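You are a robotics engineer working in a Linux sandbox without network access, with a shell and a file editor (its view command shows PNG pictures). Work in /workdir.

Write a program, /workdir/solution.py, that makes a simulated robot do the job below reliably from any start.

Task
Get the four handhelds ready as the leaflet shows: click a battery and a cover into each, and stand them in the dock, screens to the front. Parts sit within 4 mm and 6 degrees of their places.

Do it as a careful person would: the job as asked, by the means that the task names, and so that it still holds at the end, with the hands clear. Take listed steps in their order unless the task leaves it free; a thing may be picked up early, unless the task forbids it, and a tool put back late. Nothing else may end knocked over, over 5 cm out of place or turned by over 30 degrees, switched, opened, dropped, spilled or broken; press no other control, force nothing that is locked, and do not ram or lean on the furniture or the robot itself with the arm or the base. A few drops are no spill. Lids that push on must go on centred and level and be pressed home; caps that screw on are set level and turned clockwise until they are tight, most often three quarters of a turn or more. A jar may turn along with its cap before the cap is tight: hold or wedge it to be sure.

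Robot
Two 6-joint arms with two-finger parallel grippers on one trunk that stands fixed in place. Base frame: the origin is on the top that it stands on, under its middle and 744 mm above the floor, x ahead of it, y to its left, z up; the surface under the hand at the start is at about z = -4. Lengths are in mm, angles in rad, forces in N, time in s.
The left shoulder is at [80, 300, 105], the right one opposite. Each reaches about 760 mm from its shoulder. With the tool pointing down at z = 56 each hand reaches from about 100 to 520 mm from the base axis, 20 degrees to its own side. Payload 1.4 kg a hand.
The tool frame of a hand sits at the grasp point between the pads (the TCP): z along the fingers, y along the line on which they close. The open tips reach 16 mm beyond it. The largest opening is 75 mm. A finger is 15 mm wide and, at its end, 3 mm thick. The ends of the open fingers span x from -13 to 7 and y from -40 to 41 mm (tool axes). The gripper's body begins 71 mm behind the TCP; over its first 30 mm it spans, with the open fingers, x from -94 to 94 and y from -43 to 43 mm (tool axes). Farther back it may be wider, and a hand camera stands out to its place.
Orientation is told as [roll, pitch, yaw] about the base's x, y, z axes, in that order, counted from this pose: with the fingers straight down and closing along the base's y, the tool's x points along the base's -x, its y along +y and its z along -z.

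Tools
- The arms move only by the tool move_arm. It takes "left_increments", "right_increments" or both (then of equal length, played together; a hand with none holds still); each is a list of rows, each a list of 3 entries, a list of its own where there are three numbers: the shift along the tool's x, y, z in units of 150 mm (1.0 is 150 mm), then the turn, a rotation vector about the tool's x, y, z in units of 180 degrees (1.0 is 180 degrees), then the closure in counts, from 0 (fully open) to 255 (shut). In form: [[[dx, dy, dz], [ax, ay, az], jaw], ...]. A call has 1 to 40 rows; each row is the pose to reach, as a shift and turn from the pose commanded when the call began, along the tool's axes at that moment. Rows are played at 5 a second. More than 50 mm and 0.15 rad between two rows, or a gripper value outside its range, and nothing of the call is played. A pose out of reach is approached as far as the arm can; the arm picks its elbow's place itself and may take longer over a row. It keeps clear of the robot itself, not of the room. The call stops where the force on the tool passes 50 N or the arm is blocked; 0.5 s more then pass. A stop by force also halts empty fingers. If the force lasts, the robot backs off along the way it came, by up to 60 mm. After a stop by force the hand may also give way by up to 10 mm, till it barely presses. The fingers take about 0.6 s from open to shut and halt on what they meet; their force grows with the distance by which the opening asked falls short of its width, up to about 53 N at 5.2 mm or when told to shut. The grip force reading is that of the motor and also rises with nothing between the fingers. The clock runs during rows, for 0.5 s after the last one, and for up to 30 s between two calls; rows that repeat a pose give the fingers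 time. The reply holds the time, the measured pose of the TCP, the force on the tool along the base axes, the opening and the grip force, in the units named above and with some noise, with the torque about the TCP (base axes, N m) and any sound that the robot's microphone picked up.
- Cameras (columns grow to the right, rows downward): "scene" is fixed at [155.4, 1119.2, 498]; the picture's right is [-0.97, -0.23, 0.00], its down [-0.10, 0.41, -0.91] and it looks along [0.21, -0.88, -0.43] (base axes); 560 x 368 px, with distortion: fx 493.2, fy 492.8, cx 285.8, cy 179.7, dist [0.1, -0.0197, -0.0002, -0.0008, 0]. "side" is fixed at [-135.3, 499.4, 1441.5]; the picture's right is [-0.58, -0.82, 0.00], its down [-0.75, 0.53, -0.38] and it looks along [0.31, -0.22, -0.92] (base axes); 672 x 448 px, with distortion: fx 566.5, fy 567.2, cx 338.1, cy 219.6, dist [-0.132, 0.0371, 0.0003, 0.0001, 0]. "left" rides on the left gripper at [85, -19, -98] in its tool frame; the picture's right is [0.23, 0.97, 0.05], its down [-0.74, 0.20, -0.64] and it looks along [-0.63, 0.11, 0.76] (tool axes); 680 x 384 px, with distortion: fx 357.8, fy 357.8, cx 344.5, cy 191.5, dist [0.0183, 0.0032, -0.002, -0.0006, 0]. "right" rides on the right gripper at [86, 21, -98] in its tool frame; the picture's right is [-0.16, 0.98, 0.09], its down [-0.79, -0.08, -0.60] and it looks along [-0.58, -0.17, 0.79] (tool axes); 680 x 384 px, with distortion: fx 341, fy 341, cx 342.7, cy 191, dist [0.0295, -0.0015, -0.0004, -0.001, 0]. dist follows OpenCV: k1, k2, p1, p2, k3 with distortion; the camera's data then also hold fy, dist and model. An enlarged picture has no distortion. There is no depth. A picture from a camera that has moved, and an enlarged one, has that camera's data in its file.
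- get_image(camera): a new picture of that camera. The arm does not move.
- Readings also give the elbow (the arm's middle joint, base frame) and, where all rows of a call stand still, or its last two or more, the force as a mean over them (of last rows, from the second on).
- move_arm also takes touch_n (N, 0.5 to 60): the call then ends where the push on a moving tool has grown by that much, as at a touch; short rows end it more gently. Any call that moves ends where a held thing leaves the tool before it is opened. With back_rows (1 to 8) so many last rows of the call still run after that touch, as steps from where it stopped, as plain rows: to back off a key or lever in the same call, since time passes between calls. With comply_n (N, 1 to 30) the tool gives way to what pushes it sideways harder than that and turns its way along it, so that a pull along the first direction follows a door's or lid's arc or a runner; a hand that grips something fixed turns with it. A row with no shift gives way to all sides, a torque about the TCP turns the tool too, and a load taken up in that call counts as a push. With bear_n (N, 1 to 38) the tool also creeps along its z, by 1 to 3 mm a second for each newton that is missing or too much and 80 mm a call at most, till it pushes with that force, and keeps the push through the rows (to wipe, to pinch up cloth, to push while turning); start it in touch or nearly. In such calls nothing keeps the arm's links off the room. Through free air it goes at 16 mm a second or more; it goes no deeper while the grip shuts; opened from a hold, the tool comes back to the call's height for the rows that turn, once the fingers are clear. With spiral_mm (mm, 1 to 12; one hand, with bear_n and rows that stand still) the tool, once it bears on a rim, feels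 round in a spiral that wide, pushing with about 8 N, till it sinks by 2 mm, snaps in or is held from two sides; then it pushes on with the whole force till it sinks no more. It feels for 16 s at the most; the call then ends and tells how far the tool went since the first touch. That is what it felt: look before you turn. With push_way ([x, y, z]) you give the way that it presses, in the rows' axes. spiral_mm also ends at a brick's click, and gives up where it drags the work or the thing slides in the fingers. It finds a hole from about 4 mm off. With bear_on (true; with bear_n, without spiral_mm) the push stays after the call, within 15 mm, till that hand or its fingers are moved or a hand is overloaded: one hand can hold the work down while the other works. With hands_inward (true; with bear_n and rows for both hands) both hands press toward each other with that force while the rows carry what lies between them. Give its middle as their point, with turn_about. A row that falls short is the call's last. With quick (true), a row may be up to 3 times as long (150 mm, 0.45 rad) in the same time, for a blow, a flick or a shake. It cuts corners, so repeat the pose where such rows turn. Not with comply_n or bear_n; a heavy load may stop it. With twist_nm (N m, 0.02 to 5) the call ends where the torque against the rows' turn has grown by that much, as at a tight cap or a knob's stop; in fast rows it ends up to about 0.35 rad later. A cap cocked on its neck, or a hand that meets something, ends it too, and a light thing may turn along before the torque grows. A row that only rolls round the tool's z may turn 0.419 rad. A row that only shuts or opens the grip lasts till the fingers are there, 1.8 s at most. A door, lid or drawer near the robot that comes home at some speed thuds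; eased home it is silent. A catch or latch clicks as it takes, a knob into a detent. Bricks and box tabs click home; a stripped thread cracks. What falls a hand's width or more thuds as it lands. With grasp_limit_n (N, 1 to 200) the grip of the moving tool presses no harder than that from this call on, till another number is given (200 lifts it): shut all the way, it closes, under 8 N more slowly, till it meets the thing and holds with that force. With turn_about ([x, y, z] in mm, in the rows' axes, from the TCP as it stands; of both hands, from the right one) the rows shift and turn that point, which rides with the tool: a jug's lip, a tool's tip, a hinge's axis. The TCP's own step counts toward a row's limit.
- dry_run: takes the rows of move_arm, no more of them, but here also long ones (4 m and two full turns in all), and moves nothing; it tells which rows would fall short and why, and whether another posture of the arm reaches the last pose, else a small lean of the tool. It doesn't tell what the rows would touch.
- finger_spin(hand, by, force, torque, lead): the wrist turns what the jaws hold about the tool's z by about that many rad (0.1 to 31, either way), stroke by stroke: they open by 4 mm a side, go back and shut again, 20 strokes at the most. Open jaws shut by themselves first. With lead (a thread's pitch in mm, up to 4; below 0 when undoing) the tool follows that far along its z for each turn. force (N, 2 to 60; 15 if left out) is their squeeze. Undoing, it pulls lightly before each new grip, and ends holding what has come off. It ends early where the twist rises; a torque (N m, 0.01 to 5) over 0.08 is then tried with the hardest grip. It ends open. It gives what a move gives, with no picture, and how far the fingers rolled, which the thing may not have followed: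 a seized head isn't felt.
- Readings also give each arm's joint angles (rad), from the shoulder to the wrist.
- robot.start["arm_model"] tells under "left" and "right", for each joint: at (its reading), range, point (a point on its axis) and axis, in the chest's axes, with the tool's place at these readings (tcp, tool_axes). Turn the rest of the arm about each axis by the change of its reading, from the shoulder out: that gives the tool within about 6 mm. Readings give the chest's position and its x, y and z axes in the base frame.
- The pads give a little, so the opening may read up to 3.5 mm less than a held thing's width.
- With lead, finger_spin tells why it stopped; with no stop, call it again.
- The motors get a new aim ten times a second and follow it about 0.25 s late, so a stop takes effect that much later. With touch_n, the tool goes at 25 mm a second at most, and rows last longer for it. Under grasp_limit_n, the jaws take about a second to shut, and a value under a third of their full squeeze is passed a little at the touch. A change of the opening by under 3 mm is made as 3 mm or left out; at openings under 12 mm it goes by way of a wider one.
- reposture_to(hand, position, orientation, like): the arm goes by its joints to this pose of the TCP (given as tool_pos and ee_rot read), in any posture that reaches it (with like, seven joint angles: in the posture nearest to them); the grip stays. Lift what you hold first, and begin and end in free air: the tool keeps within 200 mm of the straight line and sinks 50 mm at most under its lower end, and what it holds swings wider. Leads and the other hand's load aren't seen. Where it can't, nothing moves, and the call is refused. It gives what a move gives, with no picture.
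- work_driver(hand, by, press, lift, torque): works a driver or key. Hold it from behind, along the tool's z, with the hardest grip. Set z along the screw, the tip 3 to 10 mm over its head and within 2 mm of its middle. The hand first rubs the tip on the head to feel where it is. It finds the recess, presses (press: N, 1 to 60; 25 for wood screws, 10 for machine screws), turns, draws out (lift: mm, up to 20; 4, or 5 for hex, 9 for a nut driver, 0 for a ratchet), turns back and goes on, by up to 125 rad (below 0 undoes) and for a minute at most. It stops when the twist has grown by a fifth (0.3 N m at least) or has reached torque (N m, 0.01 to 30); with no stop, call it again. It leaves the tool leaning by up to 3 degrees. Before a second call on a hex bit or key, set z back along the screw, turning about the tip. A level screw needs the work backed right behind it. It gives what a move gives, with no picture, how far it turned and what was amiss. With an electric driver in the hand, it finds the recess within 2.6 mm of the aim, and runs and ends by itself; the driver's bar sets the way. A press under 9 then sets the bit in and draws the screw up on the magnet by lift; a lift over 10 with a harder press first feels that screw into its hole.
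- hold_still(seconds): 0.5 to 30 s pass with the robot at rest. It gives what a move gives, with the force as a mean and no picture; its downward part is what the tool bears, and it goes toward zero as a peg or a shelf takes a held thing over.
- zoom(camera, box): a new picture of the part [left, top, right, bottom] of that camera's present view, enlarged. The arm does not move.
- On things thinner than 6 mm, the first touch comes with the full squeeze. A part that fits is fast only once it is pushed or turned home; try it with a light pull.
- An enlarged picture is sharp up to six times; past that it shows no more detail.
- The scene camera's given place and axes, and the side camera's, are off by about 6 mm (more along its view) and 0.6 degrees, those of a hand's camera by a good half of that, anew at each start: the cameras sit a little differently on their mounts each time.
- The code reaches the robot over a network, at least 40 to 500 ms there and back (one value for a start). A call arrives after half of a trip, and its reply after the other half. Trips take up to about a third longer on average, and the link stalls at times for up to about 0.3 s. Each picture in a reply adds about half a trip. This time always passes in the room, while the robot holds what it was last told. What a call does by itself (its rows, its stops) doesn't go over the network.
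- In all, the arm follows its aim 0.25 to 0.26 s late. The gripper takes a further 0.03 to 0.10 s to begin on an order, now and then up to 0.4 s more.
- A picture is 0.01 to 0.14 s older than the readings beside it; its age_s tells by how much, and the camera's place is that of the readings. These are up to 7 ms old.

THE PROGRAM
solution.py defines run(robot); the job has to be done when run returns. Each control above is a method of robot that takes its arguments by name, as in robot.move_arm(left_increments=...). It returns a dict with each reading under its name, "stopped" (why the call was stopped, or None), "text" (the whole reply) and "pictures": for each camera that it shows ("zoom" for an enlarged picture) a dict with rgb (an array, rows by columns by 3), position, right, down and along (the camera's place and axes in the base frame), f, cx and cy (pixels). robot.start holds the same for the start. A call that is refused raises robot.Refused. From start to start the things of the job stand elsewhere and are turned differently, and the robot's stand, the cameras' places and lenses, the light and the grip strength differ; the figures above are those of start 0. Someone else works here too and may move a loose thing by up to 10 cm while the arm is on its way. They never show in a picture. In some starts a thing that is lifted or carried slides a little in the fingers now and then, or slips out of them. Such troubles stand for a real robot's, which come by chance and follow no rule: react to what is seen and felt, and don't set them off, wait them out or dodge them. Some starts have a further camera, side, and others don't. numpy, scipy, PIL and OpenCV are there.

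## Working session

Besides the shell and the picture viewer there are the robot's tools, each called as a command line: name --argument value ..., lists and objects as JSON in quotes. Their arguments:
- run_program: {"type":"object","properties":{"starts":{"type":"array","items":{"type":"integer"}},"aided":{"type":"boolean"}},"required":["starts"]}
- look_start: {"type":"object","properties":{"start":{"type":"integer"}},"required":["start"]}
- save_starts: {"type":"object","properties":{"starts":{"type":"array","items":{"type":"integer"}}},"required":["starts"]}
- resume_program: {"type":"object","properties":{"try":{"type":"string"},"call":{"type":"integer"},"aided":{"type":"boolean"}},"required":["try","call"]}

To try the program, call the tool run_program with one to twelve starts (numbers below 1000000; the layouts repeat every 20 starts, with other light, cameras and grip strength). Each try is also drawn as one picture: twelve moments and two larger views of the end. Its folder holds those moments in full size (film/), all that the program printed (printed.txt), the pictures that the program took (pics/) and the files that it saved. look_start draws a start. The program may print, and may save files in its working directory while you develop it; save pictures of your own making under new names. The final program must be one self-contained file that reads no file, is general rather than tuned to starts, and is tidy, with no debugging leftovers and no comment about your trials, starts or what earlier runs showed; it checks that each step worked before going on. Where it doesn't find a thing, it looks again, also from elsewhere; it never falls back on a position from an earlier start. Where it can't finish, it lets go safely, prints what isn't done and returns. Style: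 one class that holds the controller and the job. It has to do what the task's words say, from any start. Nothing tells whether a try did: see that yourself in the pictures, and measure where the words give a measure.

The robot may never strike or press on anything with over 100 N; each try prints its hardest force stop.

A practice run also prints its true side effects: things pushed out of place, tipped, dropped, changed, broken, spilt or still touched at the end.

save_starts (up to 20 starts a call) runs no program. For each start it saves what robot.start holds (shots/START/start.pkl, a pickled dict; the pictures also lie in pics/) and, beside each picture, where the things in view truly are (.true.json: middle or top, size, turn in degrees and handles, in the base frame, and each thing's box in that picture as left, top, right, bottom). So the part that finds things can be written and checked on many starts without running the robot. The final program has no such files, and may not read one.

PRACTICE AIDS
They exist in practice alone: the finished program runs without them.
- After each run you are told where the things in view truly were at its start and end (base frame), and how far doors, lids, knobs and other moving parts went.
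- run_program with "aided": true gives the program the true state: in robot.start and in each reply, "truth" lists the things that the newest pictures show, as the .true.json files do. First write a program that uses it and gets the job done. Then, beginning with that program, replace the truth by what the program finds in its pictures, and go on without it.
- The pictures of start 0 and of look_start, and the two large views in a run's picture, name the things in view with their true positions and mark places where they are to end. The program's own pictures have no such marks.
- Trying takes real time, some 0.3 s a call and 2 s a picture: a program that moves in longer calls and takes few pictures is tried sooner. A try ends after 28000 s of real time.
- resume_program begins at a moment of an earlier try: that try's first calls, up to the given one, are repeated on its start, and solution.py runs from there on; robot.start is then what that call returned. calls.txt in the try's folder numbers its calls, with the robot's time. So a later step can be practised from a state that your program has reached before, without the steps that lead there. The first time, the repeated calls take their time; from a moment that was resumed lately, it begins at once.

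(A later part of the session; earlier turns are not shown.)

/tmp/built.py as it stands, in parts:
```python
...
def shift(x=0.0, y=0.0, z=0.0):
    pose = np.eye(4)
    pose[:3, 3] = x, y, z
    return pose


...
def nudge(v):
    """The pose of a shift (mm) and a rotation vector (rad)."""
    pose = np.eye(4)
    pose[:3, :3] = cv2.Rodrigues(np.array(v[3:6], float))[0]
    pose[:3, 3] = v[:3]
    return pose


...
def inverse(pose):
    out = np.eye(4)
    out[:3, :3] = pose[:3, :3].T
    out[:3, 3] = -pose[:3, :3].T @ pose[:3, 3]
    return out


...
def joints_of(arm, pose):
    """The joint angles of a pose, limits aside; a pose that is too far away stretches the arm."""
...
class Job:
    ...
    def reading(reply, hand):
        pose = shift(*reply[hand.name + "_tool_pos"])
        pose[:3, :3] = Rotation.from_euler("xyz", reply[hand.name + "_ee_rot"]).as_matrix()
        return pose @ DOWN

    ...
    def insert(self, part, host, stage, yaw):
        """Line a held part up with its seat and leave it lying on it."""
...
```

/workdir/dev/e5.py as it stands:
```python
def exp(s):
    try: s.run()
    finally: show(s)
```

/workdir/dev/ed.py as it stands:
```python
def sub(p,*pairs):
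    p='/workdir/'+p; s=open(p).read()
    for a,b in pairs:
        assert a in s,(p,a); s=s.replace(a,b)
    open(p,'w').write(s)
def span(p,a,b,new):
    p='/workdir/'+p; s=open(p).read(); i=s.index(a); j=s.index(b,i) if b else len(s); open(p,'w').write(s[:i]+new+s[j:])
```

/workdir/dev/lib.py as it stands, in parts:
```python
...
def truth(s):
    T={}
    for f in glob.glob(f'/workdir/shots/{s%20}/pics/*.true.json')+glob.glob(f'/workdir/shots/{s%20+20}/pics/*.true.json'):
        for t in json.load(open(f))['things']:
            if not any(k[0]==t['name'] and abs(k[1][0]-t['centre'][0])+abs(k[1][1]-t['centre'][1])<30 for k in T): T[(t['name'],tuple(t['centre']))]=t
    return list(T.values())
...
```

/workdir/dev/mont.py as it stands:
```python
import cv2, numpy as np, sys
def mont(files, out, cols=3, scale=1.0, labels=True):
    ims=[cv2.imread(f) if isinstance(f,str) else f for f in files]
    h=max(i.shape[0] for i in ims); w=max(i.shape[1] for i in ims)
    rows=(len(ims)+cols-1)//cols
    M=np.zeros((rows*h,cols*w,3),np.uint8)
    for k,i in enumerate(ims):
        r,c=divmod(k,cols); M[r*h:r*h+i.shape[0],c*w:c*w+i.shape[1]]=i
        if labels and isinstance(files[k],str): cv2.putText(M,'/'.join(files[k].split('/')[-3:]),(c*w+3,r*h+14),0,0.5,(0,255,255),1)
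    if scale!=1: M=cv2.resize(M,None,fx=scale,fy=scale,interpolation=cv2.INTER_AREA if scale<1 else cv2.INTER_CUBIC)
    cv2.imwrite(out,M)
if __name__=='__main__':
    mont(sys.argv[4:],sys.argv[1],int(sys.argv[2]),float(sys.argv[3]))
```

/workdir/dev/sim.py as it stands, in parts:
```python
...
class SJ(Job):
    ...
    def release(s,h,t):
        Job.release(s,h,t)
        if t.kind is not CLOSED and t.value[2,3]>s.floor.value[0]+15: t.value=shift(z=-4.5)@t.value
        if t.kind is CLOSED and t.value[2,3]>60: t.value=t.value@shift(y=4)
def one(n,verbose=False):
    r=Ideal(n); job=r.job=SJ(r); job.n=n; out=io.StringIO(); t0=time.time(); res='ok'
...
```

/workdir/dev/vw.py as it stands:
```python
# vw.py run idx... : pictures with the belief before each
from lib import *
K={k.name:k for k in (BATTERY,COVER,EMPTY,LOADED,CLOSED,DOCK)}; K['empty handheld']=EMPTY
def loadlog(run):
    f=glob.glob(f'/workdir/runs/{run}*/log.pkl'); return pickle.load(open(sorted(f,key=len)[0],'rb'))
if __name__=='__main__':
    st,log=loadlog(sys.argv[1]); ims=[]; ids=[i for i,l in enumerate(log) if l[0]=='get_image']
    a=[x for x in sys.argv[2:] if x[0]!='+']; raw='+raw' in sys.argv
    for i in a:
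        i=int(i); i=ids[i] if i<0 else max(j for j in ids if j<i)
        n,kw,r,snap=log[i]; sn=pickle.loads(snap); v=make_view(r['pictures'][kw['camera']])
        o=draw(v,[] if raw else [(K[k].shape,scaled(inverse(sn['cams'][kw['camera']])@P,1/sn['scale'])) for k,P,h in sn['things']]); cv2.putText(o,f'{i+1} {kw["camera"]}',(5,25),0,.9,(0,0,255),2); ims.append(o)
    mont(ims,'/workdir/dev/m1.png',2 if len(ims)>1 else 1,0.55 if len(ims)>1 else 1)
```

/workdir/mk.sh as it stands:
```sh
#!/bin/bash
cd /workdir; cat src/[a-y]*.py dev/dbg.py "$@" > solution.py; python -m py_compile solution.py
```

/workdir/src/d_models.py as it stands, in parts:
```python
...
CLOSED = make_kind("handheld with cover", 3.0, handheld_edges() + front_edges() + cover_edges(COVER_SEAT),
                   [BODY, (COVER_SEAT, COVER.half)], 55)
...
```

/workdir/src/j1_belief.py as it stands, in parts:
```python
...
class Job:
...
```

```bash
cd /workdir/dev && export OMP_NUM_THREADS=1 OPENBLAS_NUM_THREADS=1 && python - <<'E'
from ed import *
sub('dev/sim.py',("t.value=shift(z=-4.5)@t.value\n","t.value=shift(z=-4.5)@t.value\n        if t.kind is CLOSED and t.value[2,3]>60: t.value=t.value@shift(y=4)\n"))
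E
(timeout 560 python sim.py 0 2 4 6 8 10 12 14 16 18 > /tmp/s0.txt 2>&1 &  timeout 560 python sim.py 1 3 5 7 9 11 13 15 17 19 > /tmp/s1.txt 2>&1; wait); cat /tmp/s0.txt /tmp/s1.txt
```

```text
0 ok docked 4 calls 242 t 518 cpu 23 relays 0 1 0 blind 0 overs 4 setbacks 0 leaf 999 
2 ok docked 4 calls 242 t 530 cpu 26 relays 0 1 0 blind 0 overs 4 setbacks 0 leaf 999 
4 ok docked 4 calls 234 t 497 cpu 24 relays 0 0 0 blind 0 overs 4 setbacks 0 leaf 115 55
6 ok docked 4 calls 233 t 500 cpu 18 relays 0 0 0 blind 0 overs 4 setbacks 0 leaf 999 
8 ok docked 4 calls 234 t 520 cpu 23 relays 0 0 0 blind 0 overs 4 setbacks 0 leaf 999 
10 ok docked 4 calls 232 t 509 cpu 22 relays 0 0 0 blind 0 overs 4 setbacks 0 leaf 999 
12 ok docked 4 calls 232 t 526 cpu 22 relays 0 0 0 blind 0 overs 4 setbacks 0 leaf 6 1
14 ok docked 4 calls 232 t 507 cpu 23 relays 0 0 0 blind 0 overs 4 setbacks 0 leaf 65 165
16 ok docked 4 calls 230 t 506 cpu 22 relays 0 0 0 blind 0 overs 4 setbacks 0 leaf 999 
18 ok docked 4 calls 228 t 513 cpu 21 relays 0 0 0 blind 0 overs 4 setbacks 0 leaf 999 
1 ok docked 4 calls 228 t 479 cpu 24 relays 0 0 0 blind 0 overs 4 setbacks 0 leaf 999 
3 ok docked 4 calls 242 t 514 cpu 26 relays 0 1 0 blind 0 overs 4 setbacks 0 leaf 38 73
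5 ok docked 4 calls 242 t 513 cpu 25 relays 0 1 0 blind 0 overs 4 setbacks 0 leaf 999 
7 ok docked 4 calls 232 t 494 cpu 21 relays 0 0 0 blind 0 overs 4 setbacks 0 leaf 61 1
9 ok docked 4 calls 241 t 523 cpu 25 relays 0 1 0 blind 0 overs 4 setbacks 0 leaf 999 
11 ok docked 4 calls 231 t 499 cpu 23 relays 0 0 0 blind 0 overs 4 setbacks 0 leaf 73 185
13 ok docked 4 calls 229 t 507 cpu 22 relays 0 0 0 blind 0 overs 4 setbacks 0 leaf 999 
15 ok docked 4 calls 232 t 501 cpu 20 relays 0 0 0 blind 0 overs 4 setbacks 0 leaf -6 1
17 ok docked 4 calls 232 t 499 cpu 22 relays 0 0 0 blind 0 overs 4 setbacks 0 leaf 19 1
19 ok docked 4 calls 232 t 512 cpu 22 relays 0 0 0 blind 0 overs 4 setbacks 0 leaf 35 56
```

```bash
cd /workdir/dev && export OMP_NUM_THREADS=1 OPENBLAS_NUM_THREADS=1 && cat > /tmp/t.py <<'E'
import sys; sys.path.insert(0,'/workdir/dev')
from lib import *
for n in range(20):
    L=[t for t in truth(n) if t['name']=='leaflet']
    print(n,[(t['centre'],t['size'],t['yaw']) for t in L], sorted({t['name'] for t in truth(n)}-{'leaflet','battery','battery cover','handheld','charging dock'}))
E
python /tmp/t.py
```

```text
0 [] ['battery tray', 'cover tray', 'folded orange t-shirt']
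1 [] ['cover tray', 'returns basket', 'teal t-shirt']
2 [] ['battery tray', 'cover tray', 'teal t-shirt']
3 [([529.0, 472.0, 127.0], [428.0, 196.0, 270.0], -85.0)] ['battery tray', 'cover tray']
4 [([626.0, 421.0, 125.0], [417.0, 191.0, 263.0], -88.0)] ['battery tray', 'cover tray']
5 [] ['battery tray', 'cover tray', 'teal t-shirt']
6 [] ['cover tray', 'folded orange t-shirt']
7 [([578.0, 381.0, 127.0], [431.0, 198.0, 272.0], -91.0)] ['battery tray', 'cover tray']
8 [] ['battery tray', 'cover tray', 'handheld tray']
9 [] ['battery tray', 'cover tray', 'teal t-shirt']
10 [] ['battery tray', 'cover tray', 'teal t-shirt']
11 [([603.0, 434.0, 127.0], [413.0, 189.0, 261.0], -88.0)] ['battery tray', 'cover tray']
12 [([555.0, 458.0, 131.0], [423.0, 194.0, 268.0], -102.0)] ['battery tray', 'cover tray']
13 [] ['folded orange t-shirt', 'returns basket', 'teal t-shirt']
14 [([590.0, 426.0, 136.0], [433.0, 199.0, 274.0], -91.0)] ['battery tray', 'cover tray']
15 [([459.0, 498.0, 126.0], [401.0, 184.0, 254.0], -80.0)] ['battery tray', 'cover tray']
16 [] ['cover tray', 'returns basket', 'teal t-shirt']
17 [([511.0, 481.0, 131.0], [446.0, 204.0, 282.0], -85.0)] ['battery tray', 'cover tray']
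18 [] ['cover tray', 'returns basket', 'teal t-shirt']
19 [([568.0, 430.0, 125.0], [413.0, 189.0, 261.0], -101.0)] ['battery tray', 'cover tray']
```

```bash
cd /workdir && cp -r src old/src_0625 && ./mk.sh dev/e5.py && echo ok
```

```text
ok
```

run_program --starts '[15,6,3,9]' --aided true

```text
start 15: the program ran to its end; ended at 274 s after 350 calls; force stops 0; side effects: none; picture: runs/019_start15/film.png
truly, at the start (base frame, mm): charging dock middle [452.0, 75.0, 28.0], turned -72.0 degrees; handheld middle [231.0, 179.0, 13.0], turned 99.0 degrees; handheld middle [233.0, 106.0, 13.0], turned 90.0 degrees; handheld middle [242.0, -3.0, 13.0], turned 99.0 degrees; handheld middle [244.0, -82.0, 13.0], turned 93.0 degrees; battery middle [213.0, 417.0, 9.0], turned 2.0 degrees; battery cover middle [264.0, -225.0, 8.0], turned 83.0 degrees; battery middle [188.0, 344.0, 9.0], turned 78.0 degrees; battery cover middle [249.0, -313.0, 8.0], turned 75.0 degrees; battery middle [285.0, 410.0, 9.0], turned -110.0 degrees; battery cover middle [346.0, -215.0, 8.0], turned -37.0 degrees; battery middle [276.0, 350.0, 9.0], turned -94.0 degrees; battery cover middle [355.0, -295.0, 8.0], turned -78.0 degrees; cover tray middle [298.0, -260.0, 4.0], turned -90.0 degrees; leaflet middle [459.0, 498.0, 126.0], turned -80.0 degrees; battery tray middle [246.0, 379.0, 4.0], turned -93.0 degrees
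truly, at the end (base frame, mm): charging dock middle [452.0, 75.0, 28.0], turned -72.0 degrees; handheld middle [231.0, 180.0, 13.0], turned 99.0 degrees; handheld middle [233.0, 106.0, 13.0], turned 90.0 degrees; handheld middle [241.0, -3.0, 13.0], turned 100.0 degrees; handheld middle [242.0, -81.0, 13.0], turned 93.0 degrees; battery middle [241.0, -3.0, 24.0], turned 100.0 degrees; battery cover middle [264.0, -225.0, 8.0], turned 83.0 degrees; battery middle [106.0, 5.0, 6.0], turned -60.0 degrees; battery cover middle [249.0, -313.0, 8.0], turned 75.0 degrees; battery middle [242.0, -81.0, 24.0], turned 92.0 degrees; battery cover middle [346.0, -215.0, 8.0], turned -37.0 degrees; battery middle [231.0, 180.0, 24.0], turned 98.0 degrees; battery cover middle [355.0, -295.0, 8.0], turned -78.0 degrees; battery tray middle [246.0, 379.0, 4.0], turned -93.0 degrees; cover tray middle [298.0, -260.0, 4.0], turned -90.0 degrees; teal t-shirt middle [330.0, -503.0, 39.0], its own corners (two of the hem, then the upper outer ends) [[315.0, -470.0, 5.0], [303.0, -495.0, 5.0], [354.0, -574.0, 4.0], [254.0, -410.0, 4.0]], the middle of its top edge [354.0, -447.0, 6.0], 19% lying open
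 32 (row 29: joint 6 at its end (1 is at the shoulder); short by 11.0 mm a
   #323 dry 33 (row 30: joint 6 at its end (1 is at the shoulder); short by 11.0 mm a
   #324 dry 31 (row 28: joint 6 at its end (1 is at the shoulder); short by 10.0 mm a
Setback: the left arm has no free way.
#324 t229 LAY_DOWN batt[192, 339, 59] [118, 0, 8, -120]
   #325 dry 30 (row 27: joint 6 at its end (1 is at the shoulder); short by 13.0 mm a
   #326 dry 31 (row 28: joint 6 at its end (1 is at the shoulder); short by 14.0 mm a
   #327 dry 30 (row 27: joint 6 at its end (1 is at the shoulder); short by 12.0 mm a
   #328 dry 34 (row 31: joint 6 at its end (1 is at the shoulder); short by 6.0 mm an
   #329 dry 21 (row 15: joint 4 at its end (1 is at the shoulder); short by 34.0 mm a
   #330 dry 33 (row 30: joint 6 at its end (1 is at the shoulder); short by 12.0 mm a
   #331 dry 34 (row 31: joint 6 at its end (1 is at the shoulder); short by 10.0 mm a
   #332 dry 33 (row 30: joint 6 at its end (1 is at the shoulder); short by 9.0 mm an
Setback: the left arm has no free way.
#332 t229 LAY_DOWN batt[192, 339, 59] [118, 0, 8, -120]
   #333 dry 30 (row 27: joint 6 at its end (1 is at the shoulder); short by 13.0 mm a
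   #334 dry 31 (row 28: joint 6 at its end (1 is at the shoulder); short by 11.0 mm a
   #335 dry 31 (row 28: joint 6 at its end (1 is at the shoulder); short by 14.0 mm a
   #336 dry 21 (row 19: joint 6 at its end (1 is at the shoulder); short by 23.0 mm a
   #337 dry 31 (row 28: joint 6 at its end (1 is at the shoulder); short by 5.0 mm an
   #338 dry 34 (row 31: joint 6 at its end (1 is at the shoulder); short by 14.0 mm a
   #339 dry 32 (row 29: joint 6 at its end (1 is at the shoulder); short by 8.0 mm an
   #340 dry 20 (row 18: joint 6 at its end (1 is at the shoulder); short by 31.0 mm a
Setback: the left arm has no free way.
#340 t229 LAY_DOWN batt[192, 339, 59] [106, 0, 8, -60]
Not done: 1 of the handhelds have no battery; 4 of the handhelds have no cover; 4 of the handhelds aren't in the dock.
    battery [106.1   1.7   8.3] -60.1 0.0
    cover [ 248.2 -317.8   10.4] 75.0 0.0
    cover [ 263.6 -229.6   10.4] 82.6 0.1
    cover [ 345.7 -220.2   10.5] 142.3 0.0
    cover [ 354.1 -300.5   10.4] 102.0 0.0
    dock [453.4  69.3   1.5] -71.8 0.1
    handheld with battery [232.1 175.4  15.8] 98.3 0.3
    handheld with battery [241.4  -7.7  15.5] 99.2 0.4
    handheld with battery [242.1 -86.   15.7] 92.1 0.5
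    handheld without battery [234.1 101.4  15.7] 89.7 0.1

start 6: the program ran to its end; ended at 399 s after 396 calls; force stops 0; side effects: none; picture: runs/019_start6/film.png
truly, at the start (base frame, mm): charging dock middle [410.0, 54.0, 29.0], turned -77.0 degrees; handheld middle [213.0, 201.0, 13.0], turned 90.0 degrees; handheld middle [213.0, 116.0, 13.0], turned 90.0 degrees; handheld middle [213.0, 31.0, 13.0], turned 90.0 degrees; handheld middle [213.0, -54.0, 13.0], turned -87.0 degrees; battery middle [199.0, 418.0, 9.0], turned 98.0 degrees; battery cover middle [214.0, -184.0, 8.0], turned -75.0 degrees; battery middle [193.0, 351.0, 9.0], turned -169.0 degrees; battery cover middle [218.0, -258.0, 8.0], turned 101.0 degrees; battery middle [285.0, 417.0, 9.0], turned 3.0 degrees; battery cover middle [315.0, -175.0, 8.0], turned 91.0 degrees; battery middle [288.0, 336.0, 9.0], turned 107.0 degrees; battery cover middle [322.0, -248.0, 8.0], turned -93.0 degrees; cover tray middle [267.0, -219.0, 3.0], turned -87.0 degrees; folded orange t-shirt middle [544.0, -464.0, 58.0], turned -90.0 degrees; folded orange t-shirt middle [545.0, -469.0, 37.0], turned -88.0 degrees
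truly, at the end (base frame, mm): charging dock middle [410.0, 54.0, 29.0], turned -77.0 degrees; handheld middle [214.0, 201.0, 13.0], turned 90.0 degrees; handheld middle [212.0, 117.0, 13.0], turned 90.0 degrees; handheld middle [212.0, 31.0, 13.0], turned 90.0 degrees; handheld middle [213.0, -54.0, 13.0], turned -87.0 degrees; battery middle [212.0, 31.0, 24.0], turned 90.0 degrees; battery cover middle [214.0, -184.0, 8.0], turned -75.0 degrees; battery middle [212.0, 117.0, 24.0], turned 90.0 degrees; battery cover middle [218.0, -258.0, 8.0], turned 101.0 degrees; battery middle [213.0, -54.0, 25.0], turned -87.0 degrees; battery cover middle [212.0, 31.0, 30.0], turned 91.0 degrees; battery middle [214.0, 201.0, 24.0], turned 90.0 degrees; battery cover middle [316.0, -177.0, 8.0], turned -89.0 degrees; battery tray middle [243.0, 375.0, 3.0], turned -95.0 degrees; teal t-shirt middle [263.0, -486.0, 38.0], its own corners (two of the hem, then the upper outer ends) [[250.0, -452.0, 4.0], [237.0, -476.0, 4.0], [281.0, -559.0, 3.0], [195.0, -388.0, 3.0]], the middle of its top edge [291.0, -432.0, 5.0], 19% lying open; returns basket middle [258.0, -481.0, 20.0], turned -90.0 degrees
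y 19.0 mm a
   #367 dry 22 (row 21: joint 6 at its end (1 is at the shoulder); short by 17.0 mm a
   #368 dry 30 (row 29: joint 6 at its end (1 is at the shoulder); short by 8.0 mm an
   #369 dry 31 (row 30: joint 6 at its end (1 is at the shoulder); short by 10.0 mm a
   #370 dry 30 (row 29: joint 6 at its end (1 is at the shoulder); short by 9.0 mm an
Setback: the right arm has no free way.
#370 t325 INSERT cove[309, -252, 58] battH[201, 115, 17]  1
   #371 dry 28 (row 27: joint 6 at its end (1 is at the shoulder); short by 10.0 mm a
   #372 dry 29 (row 27: joint 6 at its end (1 is at the shoulder); short by 7.0 mm an
   #373 dry 31 (row 30: joint 6 at its end (1 is at the shoulder); short by 8.0 mm an
   #374 dry 29 (row 28: joint 6 at its end (1 is at the shoulder); short by 9.0 mm an
   #375 dry 36 (row 35: joint 4 at its end (1 is at the shoulder); short by 23.0 mm a
   #376 dry 29 (row 28: joint 6 at its end (1 is at the shoulder); short by 7.0 mm an
   #377 dry 31 (row 30: joint 4 at its end (1 is at the shoulder); short by 15.0 mm a
   #378 dry 35 (row 34: joint 6 at its end (1 is at the shoulder); short by 4.0 mm an
Setback: the right arm has no free way.
#378 t325 INSERT cove[309, -252, 58] battH[201, 115, 17]  1
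   #379 dry 28 (row 27: joint 6 at its end (1 is at the shoulder); short by 10.0 mm a
   #380 dry 29 (row 28: joint 6 at its end (1 is at the shoulder); short by 9.0 mm an
   #381 dry 29 (row 28: joint 6 at its end (1 is at the shoulder); short by 11.0 mm a
   #382 dry 31 (row 30: joint 6 at its end (1 is at the shoulder); short by 9.0 mm an
   #383 dry 29 (row 28: joint 4 at its end (1 is at the shoulder); short by 10.0 mm a
   #384 dry 30 (row 29: joint 4 at its end (1 is at the shoulder); short by 20.0 mm a
   #385 dry 33 (row 32: joint 4 at its end (1 is at the shoulder); short by 22.0 mm a
   #386 dry 32 (row 31: joint 4 at its end (1 is at the shoulder); short by 10.0 mm a
Setback: the right arm has no free way.
#386 t325 LAY_DOWN cove[309, -252, 58] [304, -178, 12, 91]
Not done: 3 of the handhelds have no cover; 4 of the handhelds aren't in the dock.
    cover [ 201.9 -186.6   12.2] 104.7 0.0
    cover [ 304.5 -179.2   12.3] 91.2 0.0
    cover [ 205.3 -260.9   12.4] 101.1 0.0
    dock [398.9  51.4   2.8] -77.2 0.2
    handheld with battery [202.8 199.4  17.6] 89.8 0.2
    handheld with battery [201.1 115.4  17.4] 89.7 0.3
    handheld with battery [201.3 -55.6  17.5] -87.2 0.3
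    handheld with cover [200.9  29.8  17.2] 89.6 0.4

start 3: the program ran to its end; ended at 315 s after 376 calls; force stops 0; side effects: battery is still touched; picture: runs/019_start3/film.png
truly, at the start (base frame, mm): charging dock middle [457.0, 53.0, 22.0], turned -89.0 degrees; handheld middle [273.0, 197.0, 6.0], turned -99.0 degrees; handheld middle [271.0, 121.0, 6.0], turned 80.0 degrees; handheld middle [273.0, 28.0, 6.0], turned 85.0 degrees; handheld middle [266.0, -49.0, 6.0], turned 91.0 degrees; battery middle [233.0, 393.0, 2.0], turned 104.0 degrees; battery cover middle [251.0, -210.0, 1.0], turned 74.0 degrees; battery middle [234.0, 321.0, 2.0], turned 96.0 degrees; battery cover middle [257.0, -299.0, 1.0], turned 53.0 degrees; battery middle [339.0, 380.0, 2.0], turned 61.0 degrees; battery cover middle [340.0, -215.0, 1.0], turned 90.0 degrees; battery middle [321.0, 310.0, 2.0], turned 96.0 degrees; battery cover middle [365.0, -294.0, 1.0], turned -150.0 degrees; cover tray middle [299.0, -254.0, -4.0], turned -85.0 degrees; battery tray middle [282.0, 353.0, -4.0], turned -95.0 degrees; leaflet middle [529.0, 472.0, 127.0], turned -85.0 degrees
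truly, at the end (base frame, mm): charging dock middle [457.0, 53.0, 22.0], turned -89.0 degrees; handheld middle [273.0, 198.0, 6.0], turned -99.0 degrees; handheld middle [271.0, 121.0, 6.0], turned 80.0 degrees; handheld middle [272.0, 29.0, 6.0], turned 85.0 degrees; handheld middle [265.0, -49.0, 6.0], turned 91.0 degrees; battery middle [234.0, 395.0, 50.0], turned 104.0 degrees; battery cover middle [251.0, -210.0, 1.0], turned 74.0 degrees; battery middle [271.0, 121.0, 17.0], turned 80.0 degrees; battery cover middle [257.0, -299.0, 1.0], turned 53.0 degrees; battery middle [265.0, -49.0, 17.0], turned 90.0 degrees; battery cover middle [340.0, -215.0, 1.0], turned 90.0 degrees; battery middle [272.0, 29.0, 17.0], turned 86.0 degrees; battery cover middle [365.0, -294.0, 1.0], turned -150.0 degrees; battery tray middle [283.0, 353.0, -4.0], turned -95.0 degrees; cover tray middle [299.0, -254.0, -4.0], turned -85.0 degrees; teal t-shirt middle [326.0, -515.0, 31.0], its own corners (two of the hem, then the upper outer ends) [[311.0, -482.0, -3.0], [299.0, -506.0, -3.0], [349.0, -586.0, -4.0], [252.0, -421.0, -4.0]], the middle of its top edge [351.0, -459.0, -2.0], 19% lying open
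(1 is at the shoulder); short by 35.0 mm a
   #358 dry 20 (row 14: joint 6 at its end (1 is at the shoulder); short by 15.0 mm a
   #359 dry 20 (row 14: joint 6 at its end (1 is at the shoulder); short by 16.0 mm a
   #360 dry 21 (row 15: joint 6 at its end (1 is at the shoulder); short by 18.0 mm a
Setback: the left arm has no free way.
#360 t239 LAY_DOWN batt[230, 390, 54] [130, 30, 3, -150]
   #361 dry 20 (row 14: joint 6 at its end (1 is at the shoulder); short by 14.0 mm a
   #362 dry 20 (row 14: joint 6 at its end (1 is at the shoulder); short by 15.0 mm a
   #363 dry 22 (row 16: joint 6 at its end (1 is at the shoulder); short by 13.0 mm a
   #364 dry 22 (row 14: joint 6 at its end (1 is at the shoulder); short by 14.0 mm a
   #365 dry 22 (row 16: joint 4, 6 at its end (1 is at the shoulder); short by 23.0 m
   #366 dry 21 (row 15: joint 6 at its end (1 is at the shoulder); short by 20.0 mm a
   #367 dry 21 (row 15: joint 6 at its end (1 is at the shoulder); short by 13.0 mm a
   #368 dry 20 (row 14: joint 6 at its end (1 is at the shoulder); short by 19.0 mm a
Setback: the left arm has no free way.
#368 t239 LAY_DOWN batt[230, 390, 54] [130, 30, 3, -150]
   #369 dry 20 (row 14: joint 6 at its end (1 is at the shoulder); short by 14.0 mm a
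   #370 dry 20 (row 14: joint 6 at its end (1 is at the shoulder); short by 15.0 mm a
   #371 dry 21 (row 15: joint 6 at its end (1 is at the shoulder); short by 17.0 mm a
   #372 dry 22 (row 15: joint 6 at its end (1 is at the shoulder); short by 16.0 mm a
   #373 dry 21 (row 15: joint 4, 6 at its end (1 is at the shoulder); short by 26.0 m
   #374 dry 20 (row 14: joint 6 at its end (1 is at the shoulder); short by 17.0 mm a
   #375 dry 21 (row 15: joint 6 at its end (1 is at the shoulder); short by 13.0 mm a
   #376 dry 20 (row 14: joint 6 at its end (1 is at the shoulder); short by 16.0 mm a
Setback: the left arm has no free way.
Not done: 1 of the handhelds have no battery; 4 of the handhelds have no cover; 4 of the handhelds aren't in the dock.
    battery [230.1 389.7  54.3] 104.5 0.2
    cover [ 254.8 -304.4    5. ] 52.6 0.0
    cover [ 338.2 -220.3    4.9] 89.8 0.1
    cover [ 248.3 -214.8    4.9] 74.1 0.0
    cover [ 363.4 -299.5    4.9] 29.7 0.1
    dock [454.4  48.2  -4.4] -88.5 0.2
    handheld with battery [269.6  24.   10.1] 85.5 0.4
    handheld with battery [268.  116.4  10.1] 80.0 0.2
    handheld with battery [262.4 -53.3  10. ] 90.6 0.4
    handheld without battery [269.5 193.1  10.1] -98.4 0.3

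start 9: the program ran to its end; ended at 745 s after 586 calls; force stops 0; side effects: none; picture: runs/019_start9/film.png
truly, at the start (base frame, mm): charging dock middle [466.0, 44.0, 28.0], turned -88.0 degrees; handheld middle [273.0, 206.0, 12.0], turned 88.0 degrees; handheld middle [291.0, 89.0, 12.0], turned -80.0 degrees; handheld middle [297.0, 11.0, 12.0], turned 91.0 degrees; handheld middle [304.0, -78.0, 12.0], turned 97.0 degrees; battery middle [230.0, 412.0, 8.0], turned 59.0 degrees; battery cover middle [277.0, -225.0, 6.0], turned 80.0 degrees; battery middle [223.0, 341.0, 8.0], turned 91.0 degrees; battery cover middle [269.0, -311.0, 6.0], turned 102.0 degrees; battery middle [314.0, 410.0, 8.0], turned -169.0 degrees; battery cover middle [374.0, -203.0, 6.0], turned 108.0 degrees; battery middle [307.0, 343.0, 8.0], turned 88.0 degrees; battery cover middle [365.0, -302.0, 6.0], turned 89.0 degrees; cover tray middle [324.0, -258.0, 2.0], turned -89.0 degrees; battery tray middle [268.0, 372.0, 2.0], turned -86.0 degrees; teal t-shirt middle [361.0, -518.0, 37.0], its own corners (two of the hem, then the upper outer ends) [[346.0, -485.0, 2.0], [334.0, -509.0, 2.0], [385.0, -589.0, 2.0], [286.0, -425.0, 2.0]], the middle of its top edge [385.0, -462.0, 4.0], 19% lying open
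truly, at the end (base frame, mm): charging dock middle [466.0, 44.0, 28.0], turned -88.0 degrees; handheld middle [483.0, -82.0, 97.0], turned 92.0 degrees; handheld middle [480.0, 3.0, 97.0], turned 92.0 degrees; handheld middle [477.0, 87.0, 97.0], turned 92.0 degrees; handheld middle [473.0, 172.0, 97.0], turned 92.0 degrees; battery middle [487.0, 87.0, 95.0], turned 92.0 degrees; battery cover middle [493.0, 87.0, 93.0], turned 92.0 degrees; battery middle [494.0, -82.0, 95.0], turned 92.0 degrees; battery cover middle [489.0, 172.0, 93.0], turned 92.0 degrees; battery middle [484.0, 172.0, 95.0], turned 92.0 degrees; battery cover middle [499.0, -82.0, 93.0], turned -88.0 degrees; battery middle [490.0, 3.0, 95.0], turned 92.0 degrees; battery cover middle [496.0, 3.0, 93.0], turned -88.0 degrees; battery tray middle [270.0, 373.0, 2.0], turned -86.0 degrees; cover tray middle [324.0, -258.0, 2.0], turned -89.0 degrees; teal t-shirt middle [361.0, -518.0, 37.0], its own corners (two of the hem, then the upper outer ends) [[346.0, -485.0, 2.0], [334.0, -509.0, 2.0], [385.0, -589.0, 2.0], [286.0, -425.0, 2.0]], the middle of its top edge [385.0, -462.0, 4.0], 19% lying open
 joint 4 at its end (1 is at the shoulder); short by 6.0 mm an
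   #387 dry 34 (row 31: joint 4 at its end (1 is at the shoulder); short by 17.0 mm a
   #388 dry 31 (row 30: joint 4 at its end (1 is at the shoulder); short by 8.0 mm an
   #389 dry 30 (row 29: joint 4 at its end (1 is at the shoulder); short by 10.0 mm a
   #390 dry 34 (row 33: joint 4 at its end (1 is at the shoulder); short by 14.0 mm a
Setback: the left arm has no free way.
#390 t484 HAND_OVER coveH[362, -38, 217] [304, -143, 206, 7] g(90,-45,y36)
#409 t511 STAND coveH[306, -142, 200] 0
#430 t536 PICK L coveH[282, 208, 13] g(-90,0,y5)
   #439 l F [ 3.3 -0.2  8.4] z 24.8 op 68.1
   #440 l F [ 0.1 -0.7 14.5] z 24.3 op 68.1
   #441 l F [ 2.9  0.4 14.4] z 24.0 op 55.1
#442 t553 HAND_OVER coveH[284, 210, 54] [373, 78, 253, 106] g(90,-35,y36)
   #445 slid [-0.6  1.8 -1.3 -0.2  0.   4.6]
   #446 dry 30 (row 28: joint 4 at its end (1 is at the shoulder); short by 13.0 mm a
   #447 dry 30 (row 28: joint 4 at its end (1 is at the shoulder); short by 13.0 mm a
   #448 dry 31 (row 29: joint 4 at its end (1 is at the shoulder); short by 14.0 mm a
   #449 dry 32 (row 30: joint 4 at its end (1 is at the shoulder); short by 9.0 mm an
   #450 dry 30 (row 28: joint 4 at its end (1 is at the shoulder); short by 13.0 mm a
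   #451 dry 29 (row 27: joint 4 at its end (1 is at the shoulder); short by 12.0 mm a
   #452 dry 32 (row 30: joint 4 at its end (1 is at the shoulder); short by 14.0 mm a
   #453 dry 30 (row 28: joint 4 at its end (1 is at the shoulder); short by 15.0 mm a
Setback: the right arm has no free way.
#453 t558 HAND_OVER coveH[374, 75, 251] [349, 98, 170, 174] g(90,-45,y36)
#471 t583 STAND coveH[345, 98, 168] 3
   #473 r F [-5.2 -4.1 -6.2] z 200.5 op 53.3
#489 t605 PICK L coveH[295, 89, 14] g(90,0,y-5)
#500 t620 HAND_OVER coveH[296, 89, 59] [341, 100, 158, -177] g(90,-35,y48)
   #516 slid [ 0.2  0.9 -1.4  0.4  0.1  0.3]
   #517 slid [-0.6 -0.8  1.3 -0.2  0.2 -0.1]
#519 t650 STAND coveH[338, 100, 146] 2
   #531 r F [-6.9 -6.1  3.2] z 147.2 op 53.3
#535 t673 PICK R coveH[301, 11, 15] g(-90,0,y5)
#547 t690 HAND_OVER coveH[300, 11, 58] [298, -25, 165, 18] g(90,-35,y36)
#565 t715 STAND coveH[293, -23, 156] 1
All four handhelds stand in the dock.
    dock [468.7  46.   -0.1] -87.5 0.1
    handheld with cover [487.3 -81.7  99.4] 93.0 102.8
    handheld with cover [483.5   4.1  99.6] 92.1 102.8
    handheld with cover [480.6  89.2  99.1] 91.7 103.3
    handheld with cover [476.3 174.3 100.1] 91.9 102.9
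```

```bash
cd /workdir/dev && export OMP_NUM_THREADS=1 OPENBLAS_NUM_THREADS=1 && grep -v "^   " ../runs/019_start3/printed.txt | head -30; cat > /tmp/t.py <<'E'
import sys; sys.path.insert(0,'/workdir/dev')
from vw import *
st,log=loadlog('019_start3')
job=Job(SimpleNamespace(start=st))
print(np.degrees(job.hands[0].arm.limits))
last=None;k=0
for i,(n,kw,r,s) in enumerate(log):
    if n=='move_arm': last=r
    if n=='dry_run' and 'short' in r['text']:
        k+=1
        if k in (1,2,30):
            print(i+1,r['text'][:600]); h=job.hands['right_increments' in kw]; T=Job.reading(last,h); print(np.degrees(last[h.name+'_joint angles']))
            for row in kw[h.name+'_increments']:
                P=T@nudge(np.r_[np.array(row[0])*150,np.array(row[1])*np.pi]); print(P[:3,3].round(),np.degrees(joints_of(h.arm,inverse(h.arm.foot)@P)).round(),(np.array(row[1])*180).round())
E
python /tmp/t.py
```

```text
#54 t61 PICK L batt[319, 303, 9] g(-90,0,y5)
#65 t103 INSERT batt[319, 304, 54] emptH[271, 23, 11]  0
#77 t116 PRESS batt[270, 23, 30] emptH[270, 23, 11] 
#91 t132 PICK L batt[231, 314, 8] g(180,0,y0)
#100 t144 INSERT batt[232, 314, 53] emptH[267, 115, 10]  0
#112 t156 PRESS batt[267, 115, 29] emptH[267, 115, 10] 
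#127 t173 PICK L batt[335, 374, 7] g(-90,10,y5)
#135 t184 INSERT batt[332, 374, 51] emptH[262, -54, 10]  0
#147 t199 PRESS batt[262, -53, 29] emptH[262, -54, 10] 
#165 t223 PICK L batt[228, 388, 6] g(0,10,y0)
#176 t239 INSERT batt[230, 390, 54] emptH[270, 193, 10]  0
Setback: the left arm has no free way.
#184 t239 INSERT batt[230, 390, 54] emptH[270, 193, 10]  0
Setback: the left arm has no free way.
#192 t239 INSERT batt[230, 390, 54] emptH[270, 193, 10]  0
Setback: the left arm has no free way.
#200 t239 INSERT batt[230, 390, 54] emptH[270, 193, 10]  0
Setback: the left arm has no free way.
#208 t239 INSERT batt[230, 390, 54] emptH[270, 193, 10]  0
Setback: the left arm has no free way.
#216 t239 INSERT batt[230, 390, 54] emptH[270, 193, 10]  0
Setback: the left arm has no free way.
#224 t239 INSERT batt[230, 390, 54] emptH[270, 193, 10]  0
Setback: the left arm has no free way.
#232 t239 INSERT batt[230, 390, 54] emptH[270, 193, 10]  0
Setback: the left arm has no free way.
#240 t239 INSERT batt[230, 390, 54] emptH[270, 193, 10]  0
Setback: the left arm has no free way.
#248 t239 INSERT batt[230, 390, 54] emptH[270, 193, 10]  0
Setback: the left arm has no free way.
[[-148.  173.]
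 [ -88.  118.]
 [   2.  175.]
 [ -88.   88.]
 [   2.  178.]
 [-118.  118.]]
177 left hand would fall short: row 28, 29, 30, 31, 32 (row 28: joint 6 at its end (1 is at the shoulder); short by 5.0 mm and 3.037 rad; another posture of the arm reaches the last pose)
[-30.19 -15.41   0.   130.69  62.28 101.3   69.9 ]
[232. 384.  65.] [-28. -15. 130.  62. 101.  65.] [ 1. -0.  7.]
[235. 378.  67.] [-26. -15. 129.  63. 101.  61.] [ 1. -0. 14.]
[237. 373.  69.] [-23. -14. 129.  63. 101.  56.] [ 2. -0. 20.]
[239. 368.  71.] [-21. -14. 128.  63. 101.  51.] [ 2. -1. 27.]
[241. 363.  73.] [-19. -13. 127.  63. 101.  47.] [ 3. -1. 34.]
[243. 359.  75.] [-17. -13. 126.  63. 101.  42.] [ 4. -1. 41.]
[245. 354.  77.] [-15. -13. 126.  63. 101.  37.] [ 4. -2. 48.]
[247. 350.  79.] [-12. -12. 125.  63. 101.  33.] [ 5. -2. 54.]
[249. 346.  81.] [-10. -12. 124.  63. 101.  28.] [ 5. -3. 61.]
[250. 341.  82.] [ -8. -11. 124.  63. 101.  24.] [ 6. -3. 67.]
[251. 337.  82.] [ -7. -11. 124.  63. 100.  20.] [ 7. -3. 73.]
[253. 332.  82.] [ -5. -11. 124.  63.  99.  15.] [ 7. -3. 79.]
[254. 328.  83.] [ -3. -11. 123.  63.  99.  11.] [ 8. -3. 85.]
[256. 323.  83.] [ -1. -10. 123.  63.  98.   7.] [ 9. -3. 91.]
[257. 319.  83.] [  0. -10. 123.  63.  98.   3.] [ 9. -3. 97.]
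[259. 313.  83.] [  2. -10. 123.  63.  97.  -2.] [ 10.  -2. 103.]
[260. 307.  82.] [  4.  -9. 123.  62.  96.  -7.] [ 12.  -2. 110.]
[262. 302.  81.] [  6.  -9. 123.  62.  95. -11.] [ 13.  -2. 116.]
[263. 296.  80.] [  8.  -9. 123.  62.  94. -16.] [ 14.  -2. 123.]
[265. 289.  79.] [  9.  -9. 123.  62.  93. -21.] [ 15.  -2. 129.]
[267. 283.  78.] [ 11.  -8. 123.  62.  92. -25.] [ 16.  -2. 136.]
[269. 276.  77.] [ 13.  -8. 123.  62.  91. -30.] [ 18.  -2. 142.]
[271. 269.  76.] [ 15.  -8. 123.  61.  90. -35.] [ 19.  -2. 149.]
[273. 261.  75.] [ 17.  -8. 123.  61.  89. -40.] [ 21.  -2. 155.]
[274. 253.  74.] [ 19.  -7. 122.  61.  88. -44.] [ 22.  -2. 162.]
[276. 245.  73.] [ 20.  -7. 122.  61.  87. -49.] [ 24.  -3. 168.]
[277. 236.  72.] [ 22.  -7. 122.  61.  86. -54.] [ 26.  -3. 175.]
[278. 227.  70.] [ 24.  -6. 122.  61.  85. -59.] [ -27.    3. -175.]
[279. 217.  69.] [ 26.  -6. 122.  60.  84. -63.] [ -27.    4. -168.]
[279. 207.  68.] [ 28.  -6. 122.  60.  83. -68.] [ -27.    4. -161.]
[279. 197.  67.] [ 30.  -6. 122.  60.  82. -73.] [ -27.    4. -155.]
[278. 197.  31.] [ 30.  -3. 129.  51.  82. -73.] [ -27.    4. -155.]
178 left hand would fall short: row 27, 28, 29, 30, 31 (row 27: joint 6 at its end (1 is at the shoulder); short by 4.0 mm and 3.072 rad; another posture of the arm reaches the last pose)
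[-30.19 -15.41   0.   130.69  62.28 101.3   69.9 ]
[236. 383.  65.] [-27. -15. 130.  62. 101.  66.] [ 1. -0.  7.]
[241. 376.  67.] [-25. -14. 129.  62. 101.  62.] [ 2. -0. 13.]
[246. 369.  69.] [-22. -14. 128.  61. 101.  58.] [ 3. -1. 20.]
[251. 362.  71.] [-19. -13. 127.  61. 101.  53.] [ 5. -1. 27.]
[256. 355.  73.] [-16. -13. 127.  61. 100.  49.] [ 6. -1. 34.]
[261. 348.  74.] [-14. -12. 126.  60. 100.  45.] [ 7. -2. 40.]
[265. 340.  76.] [-11. -12. 125.  60. 100.  41.] [ 8. -2. 47.]
[270. 333.  78.] [ -8. -11. 124.  60. 100.  37.] [ 9. -3. 54.]
[274. 325.  80.] [ -5. -11. 123.  60. 100.  33.] [10. -3. 60.]
[278. 317.  82.] [ -3. -10. 123.  59. 100.  29.] [11. -4. 67.]
[282. 309.  84.] [  0. -10. 122.  59.  99.  25.] [12. -4. 74.]
[283. 302.  84.] [  2.  -9. 122.  59.  99.  20.] [13. -5. 81.]
[283. 296.  84.] [  4.  -9. 121.  59.  98.  15.] [14. -5. 88.]
[284. 289.  85.] [  6.  -9. 121.  59.  97.  10.] [15. -5. 94.]
[285. 283.  85.] [  8.  -8. 121.  59.  97.   5.] [ 16.  -5. 101.]
[286. 276.  85.] [ 10.  -8. 120.  59.  96.   0.] [ 17.  -6. 108.]
[287. 270.  86.] [ 12.  -8. 120.  59.  95.  -5.] [ 18.  -6. 115.]
[288. 263.  86.] [ 14.  -7. 120.  59.  95. -10.] [ 18.  -6. 122.]
[289. 256.  86.] [ 16.  -7. 119.  59.  94. -15.] [ 19.  -7. 129.]
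[290. 248.  86.] [ 19.  -7. 119.  59.  93. -19.] [ 21.  -7. 136.]
[289. 245.  85.] [ 20.  -7. 119.  59.  92. -25.] [ 21.  -7. 142.]
[288. 241.  83.] [ 21.  -7. 120.  59.  91. -30.] [ 22.  -7. 149.]
[286. 236.  81.] [ 22.  -6. 120.  59.  90. -35.] [ 23.  -7. 155.]
[285. 232.  79.] [ 23.  -6. 120.  59.  89. -41.] [ 24.  -6. 162.]
[284. 227.  77.] [ 24.  -6. 121.  59.  88. -46.] [ 26.  -6. 168.]
[284. 222.  75.] [ 25.  -6. 121.  59.  87. -51.] [ 27.  -6. 175.]
[283. 216.  73.] [ 26.  -6. 121.  60.  85. -57.] [ -28.    5. -174.]
[281. 210.  71.] [ 27.  -6. 122.  60.  84. -62.] [ -28.    5. -168.]
[280. 204.  69.] [ 28.  -6. 122.  60.  83. -67.] [ -27.    5. -161.]
[279. 197.  67.] [ 30.  -6. 122.  60.  82. -73.] [ -27.    4. -155.]
[278. 197.  31.] [ 30.  -3. 129.  51.  82. -73.] [ -27.    4. -155.]
206 left hand would fall short: row 29, 30, 31, 32, 33 (row 29: joint 6 at its end (1 is at the shoulder); short by 5.0 mm and 3.089 rad; another posture of the arm reaches the last pose)
[-30.19 -15.41   0.   130.69  62.28 101.3   69.9 ]
[246. 382.  76.] [-28. -17. 129.  62.  99.  68.] [5. 1. 3.]
[261. 372.  88.] [-25. -18. 128.  61.  97.  67.] [10.  2.  6.]
[275. 362. 102.] [-23. -20. 126.  60.  94.  66.] [14.  3. 10.]
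[289. 351. 117.] [-21. -21. 124.  59.  92.  64.] [19.  4. 13.]
[302. 338. 133.] [-19. -22. 123.  58.  89.  63.] [24.  5. 17.]
[302. 329. 132.] [-17. -22. 122.  58.  89.  58.] [25.  5. 23.]
[301. 321. 131.] [-15. -21. 122.  58.  88.  53.] [26.  5. 30.]
[301. 312. 131.] [-13. -21. 122.  58.  87.  48.] [27.  5. 37.]
[300. 304. 130.] [-11. -20. 122.  57.  87.  44.] [28.  4. 44.]
[299. 297. 130.] [ -9. -20. 121.  57.  86.  39.] [29.  4. 51.]
[296. 292. 126.] [ -7. -20. 122.  57.  86.  34.] [29.  4. 57.]
[293. 287. 122.] [ -5. -19. 122.  58.  86.  29.] [29.  3. 64.]
[290. 283. 118.] [ -3. -18. 122.  58.  86.  24.] [29.  3. 71.]
[287. 279. 115.] [ -2. -18. 122.  58.  85.  18.] [29.  2. 78.]
[285. 275. 112.] [  0. -17. 122.  58.  85.  13.] [29.  2. 85.]
[282. 272. 109.] [  2. -16. 122.  58.  85.   8.] [29.  1. 91.]
[281. 268. 106.] [  4. -16. 122.  58.  85.   3.] [29.  1. 98.]
[279. 265. 103.] [  5. -15. 122.  58.  85.  -2.] [ 29.   1. 105.]
[278. 262. 100.] [  7. -15. 122.  58.  84.  -7.] [ 29.   0. 112.]
[277. 259.  97.] [  9. -14. 122.  58.  84. -12.] [ 30.  -0. 119.]
[277. 255.  94.] [ 11. -13. 122.  59.  84. -17.] [ 30.  -1. 125.]
[276. 251.  92.] [ 12. -13. 122.  59.  84. -22.] [ 30.  -1. 132.]
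[276. 248.  89.] [ 14. -12. 122.  59.  84. -27.] [ 31.  -2. 139.]
[276. 243.  87.] [ 16. -11. 122.  59.  83. -32.] [ 31.  -2. 146.]
[277. 239.  84.] [ 17. -11. 122.  59.  83. -37.] [ 31.  -2. 152.]
[277. 234.  82.] [ 19. -10. 122.  59.  83. -42.] [ 32.  -3. 159.]
[278. 229.  79.] [ 21.  -9. 122.  59.  83. -47.] [ 32.  -3. 166.]
[278. 223.  77.] [ 23.  -8. 122.  59.  83. -52.] [ 33.  -4. 173.]
[278. 217.  74.] [ 24.  -8. 122.  60.  82. -58.] [ -32.    4. -174.]
[279. 211.  72.] [ 26.  -7. 122.  60.  82. -63.] [ -30.    4. -168.]
[279. 204.  70.] [ 28.  -6. 122.  60.  82. -68.] [ -29.    4. -161.]
[279. 197.  67.] [ 30.  -6. 122.  60.  82. -73.] [ -27.    4. -155.]
[278. 197.  31.] [ 30.  -3. 129.  51.  82. -73.] [ -27.    4. -155.]
```

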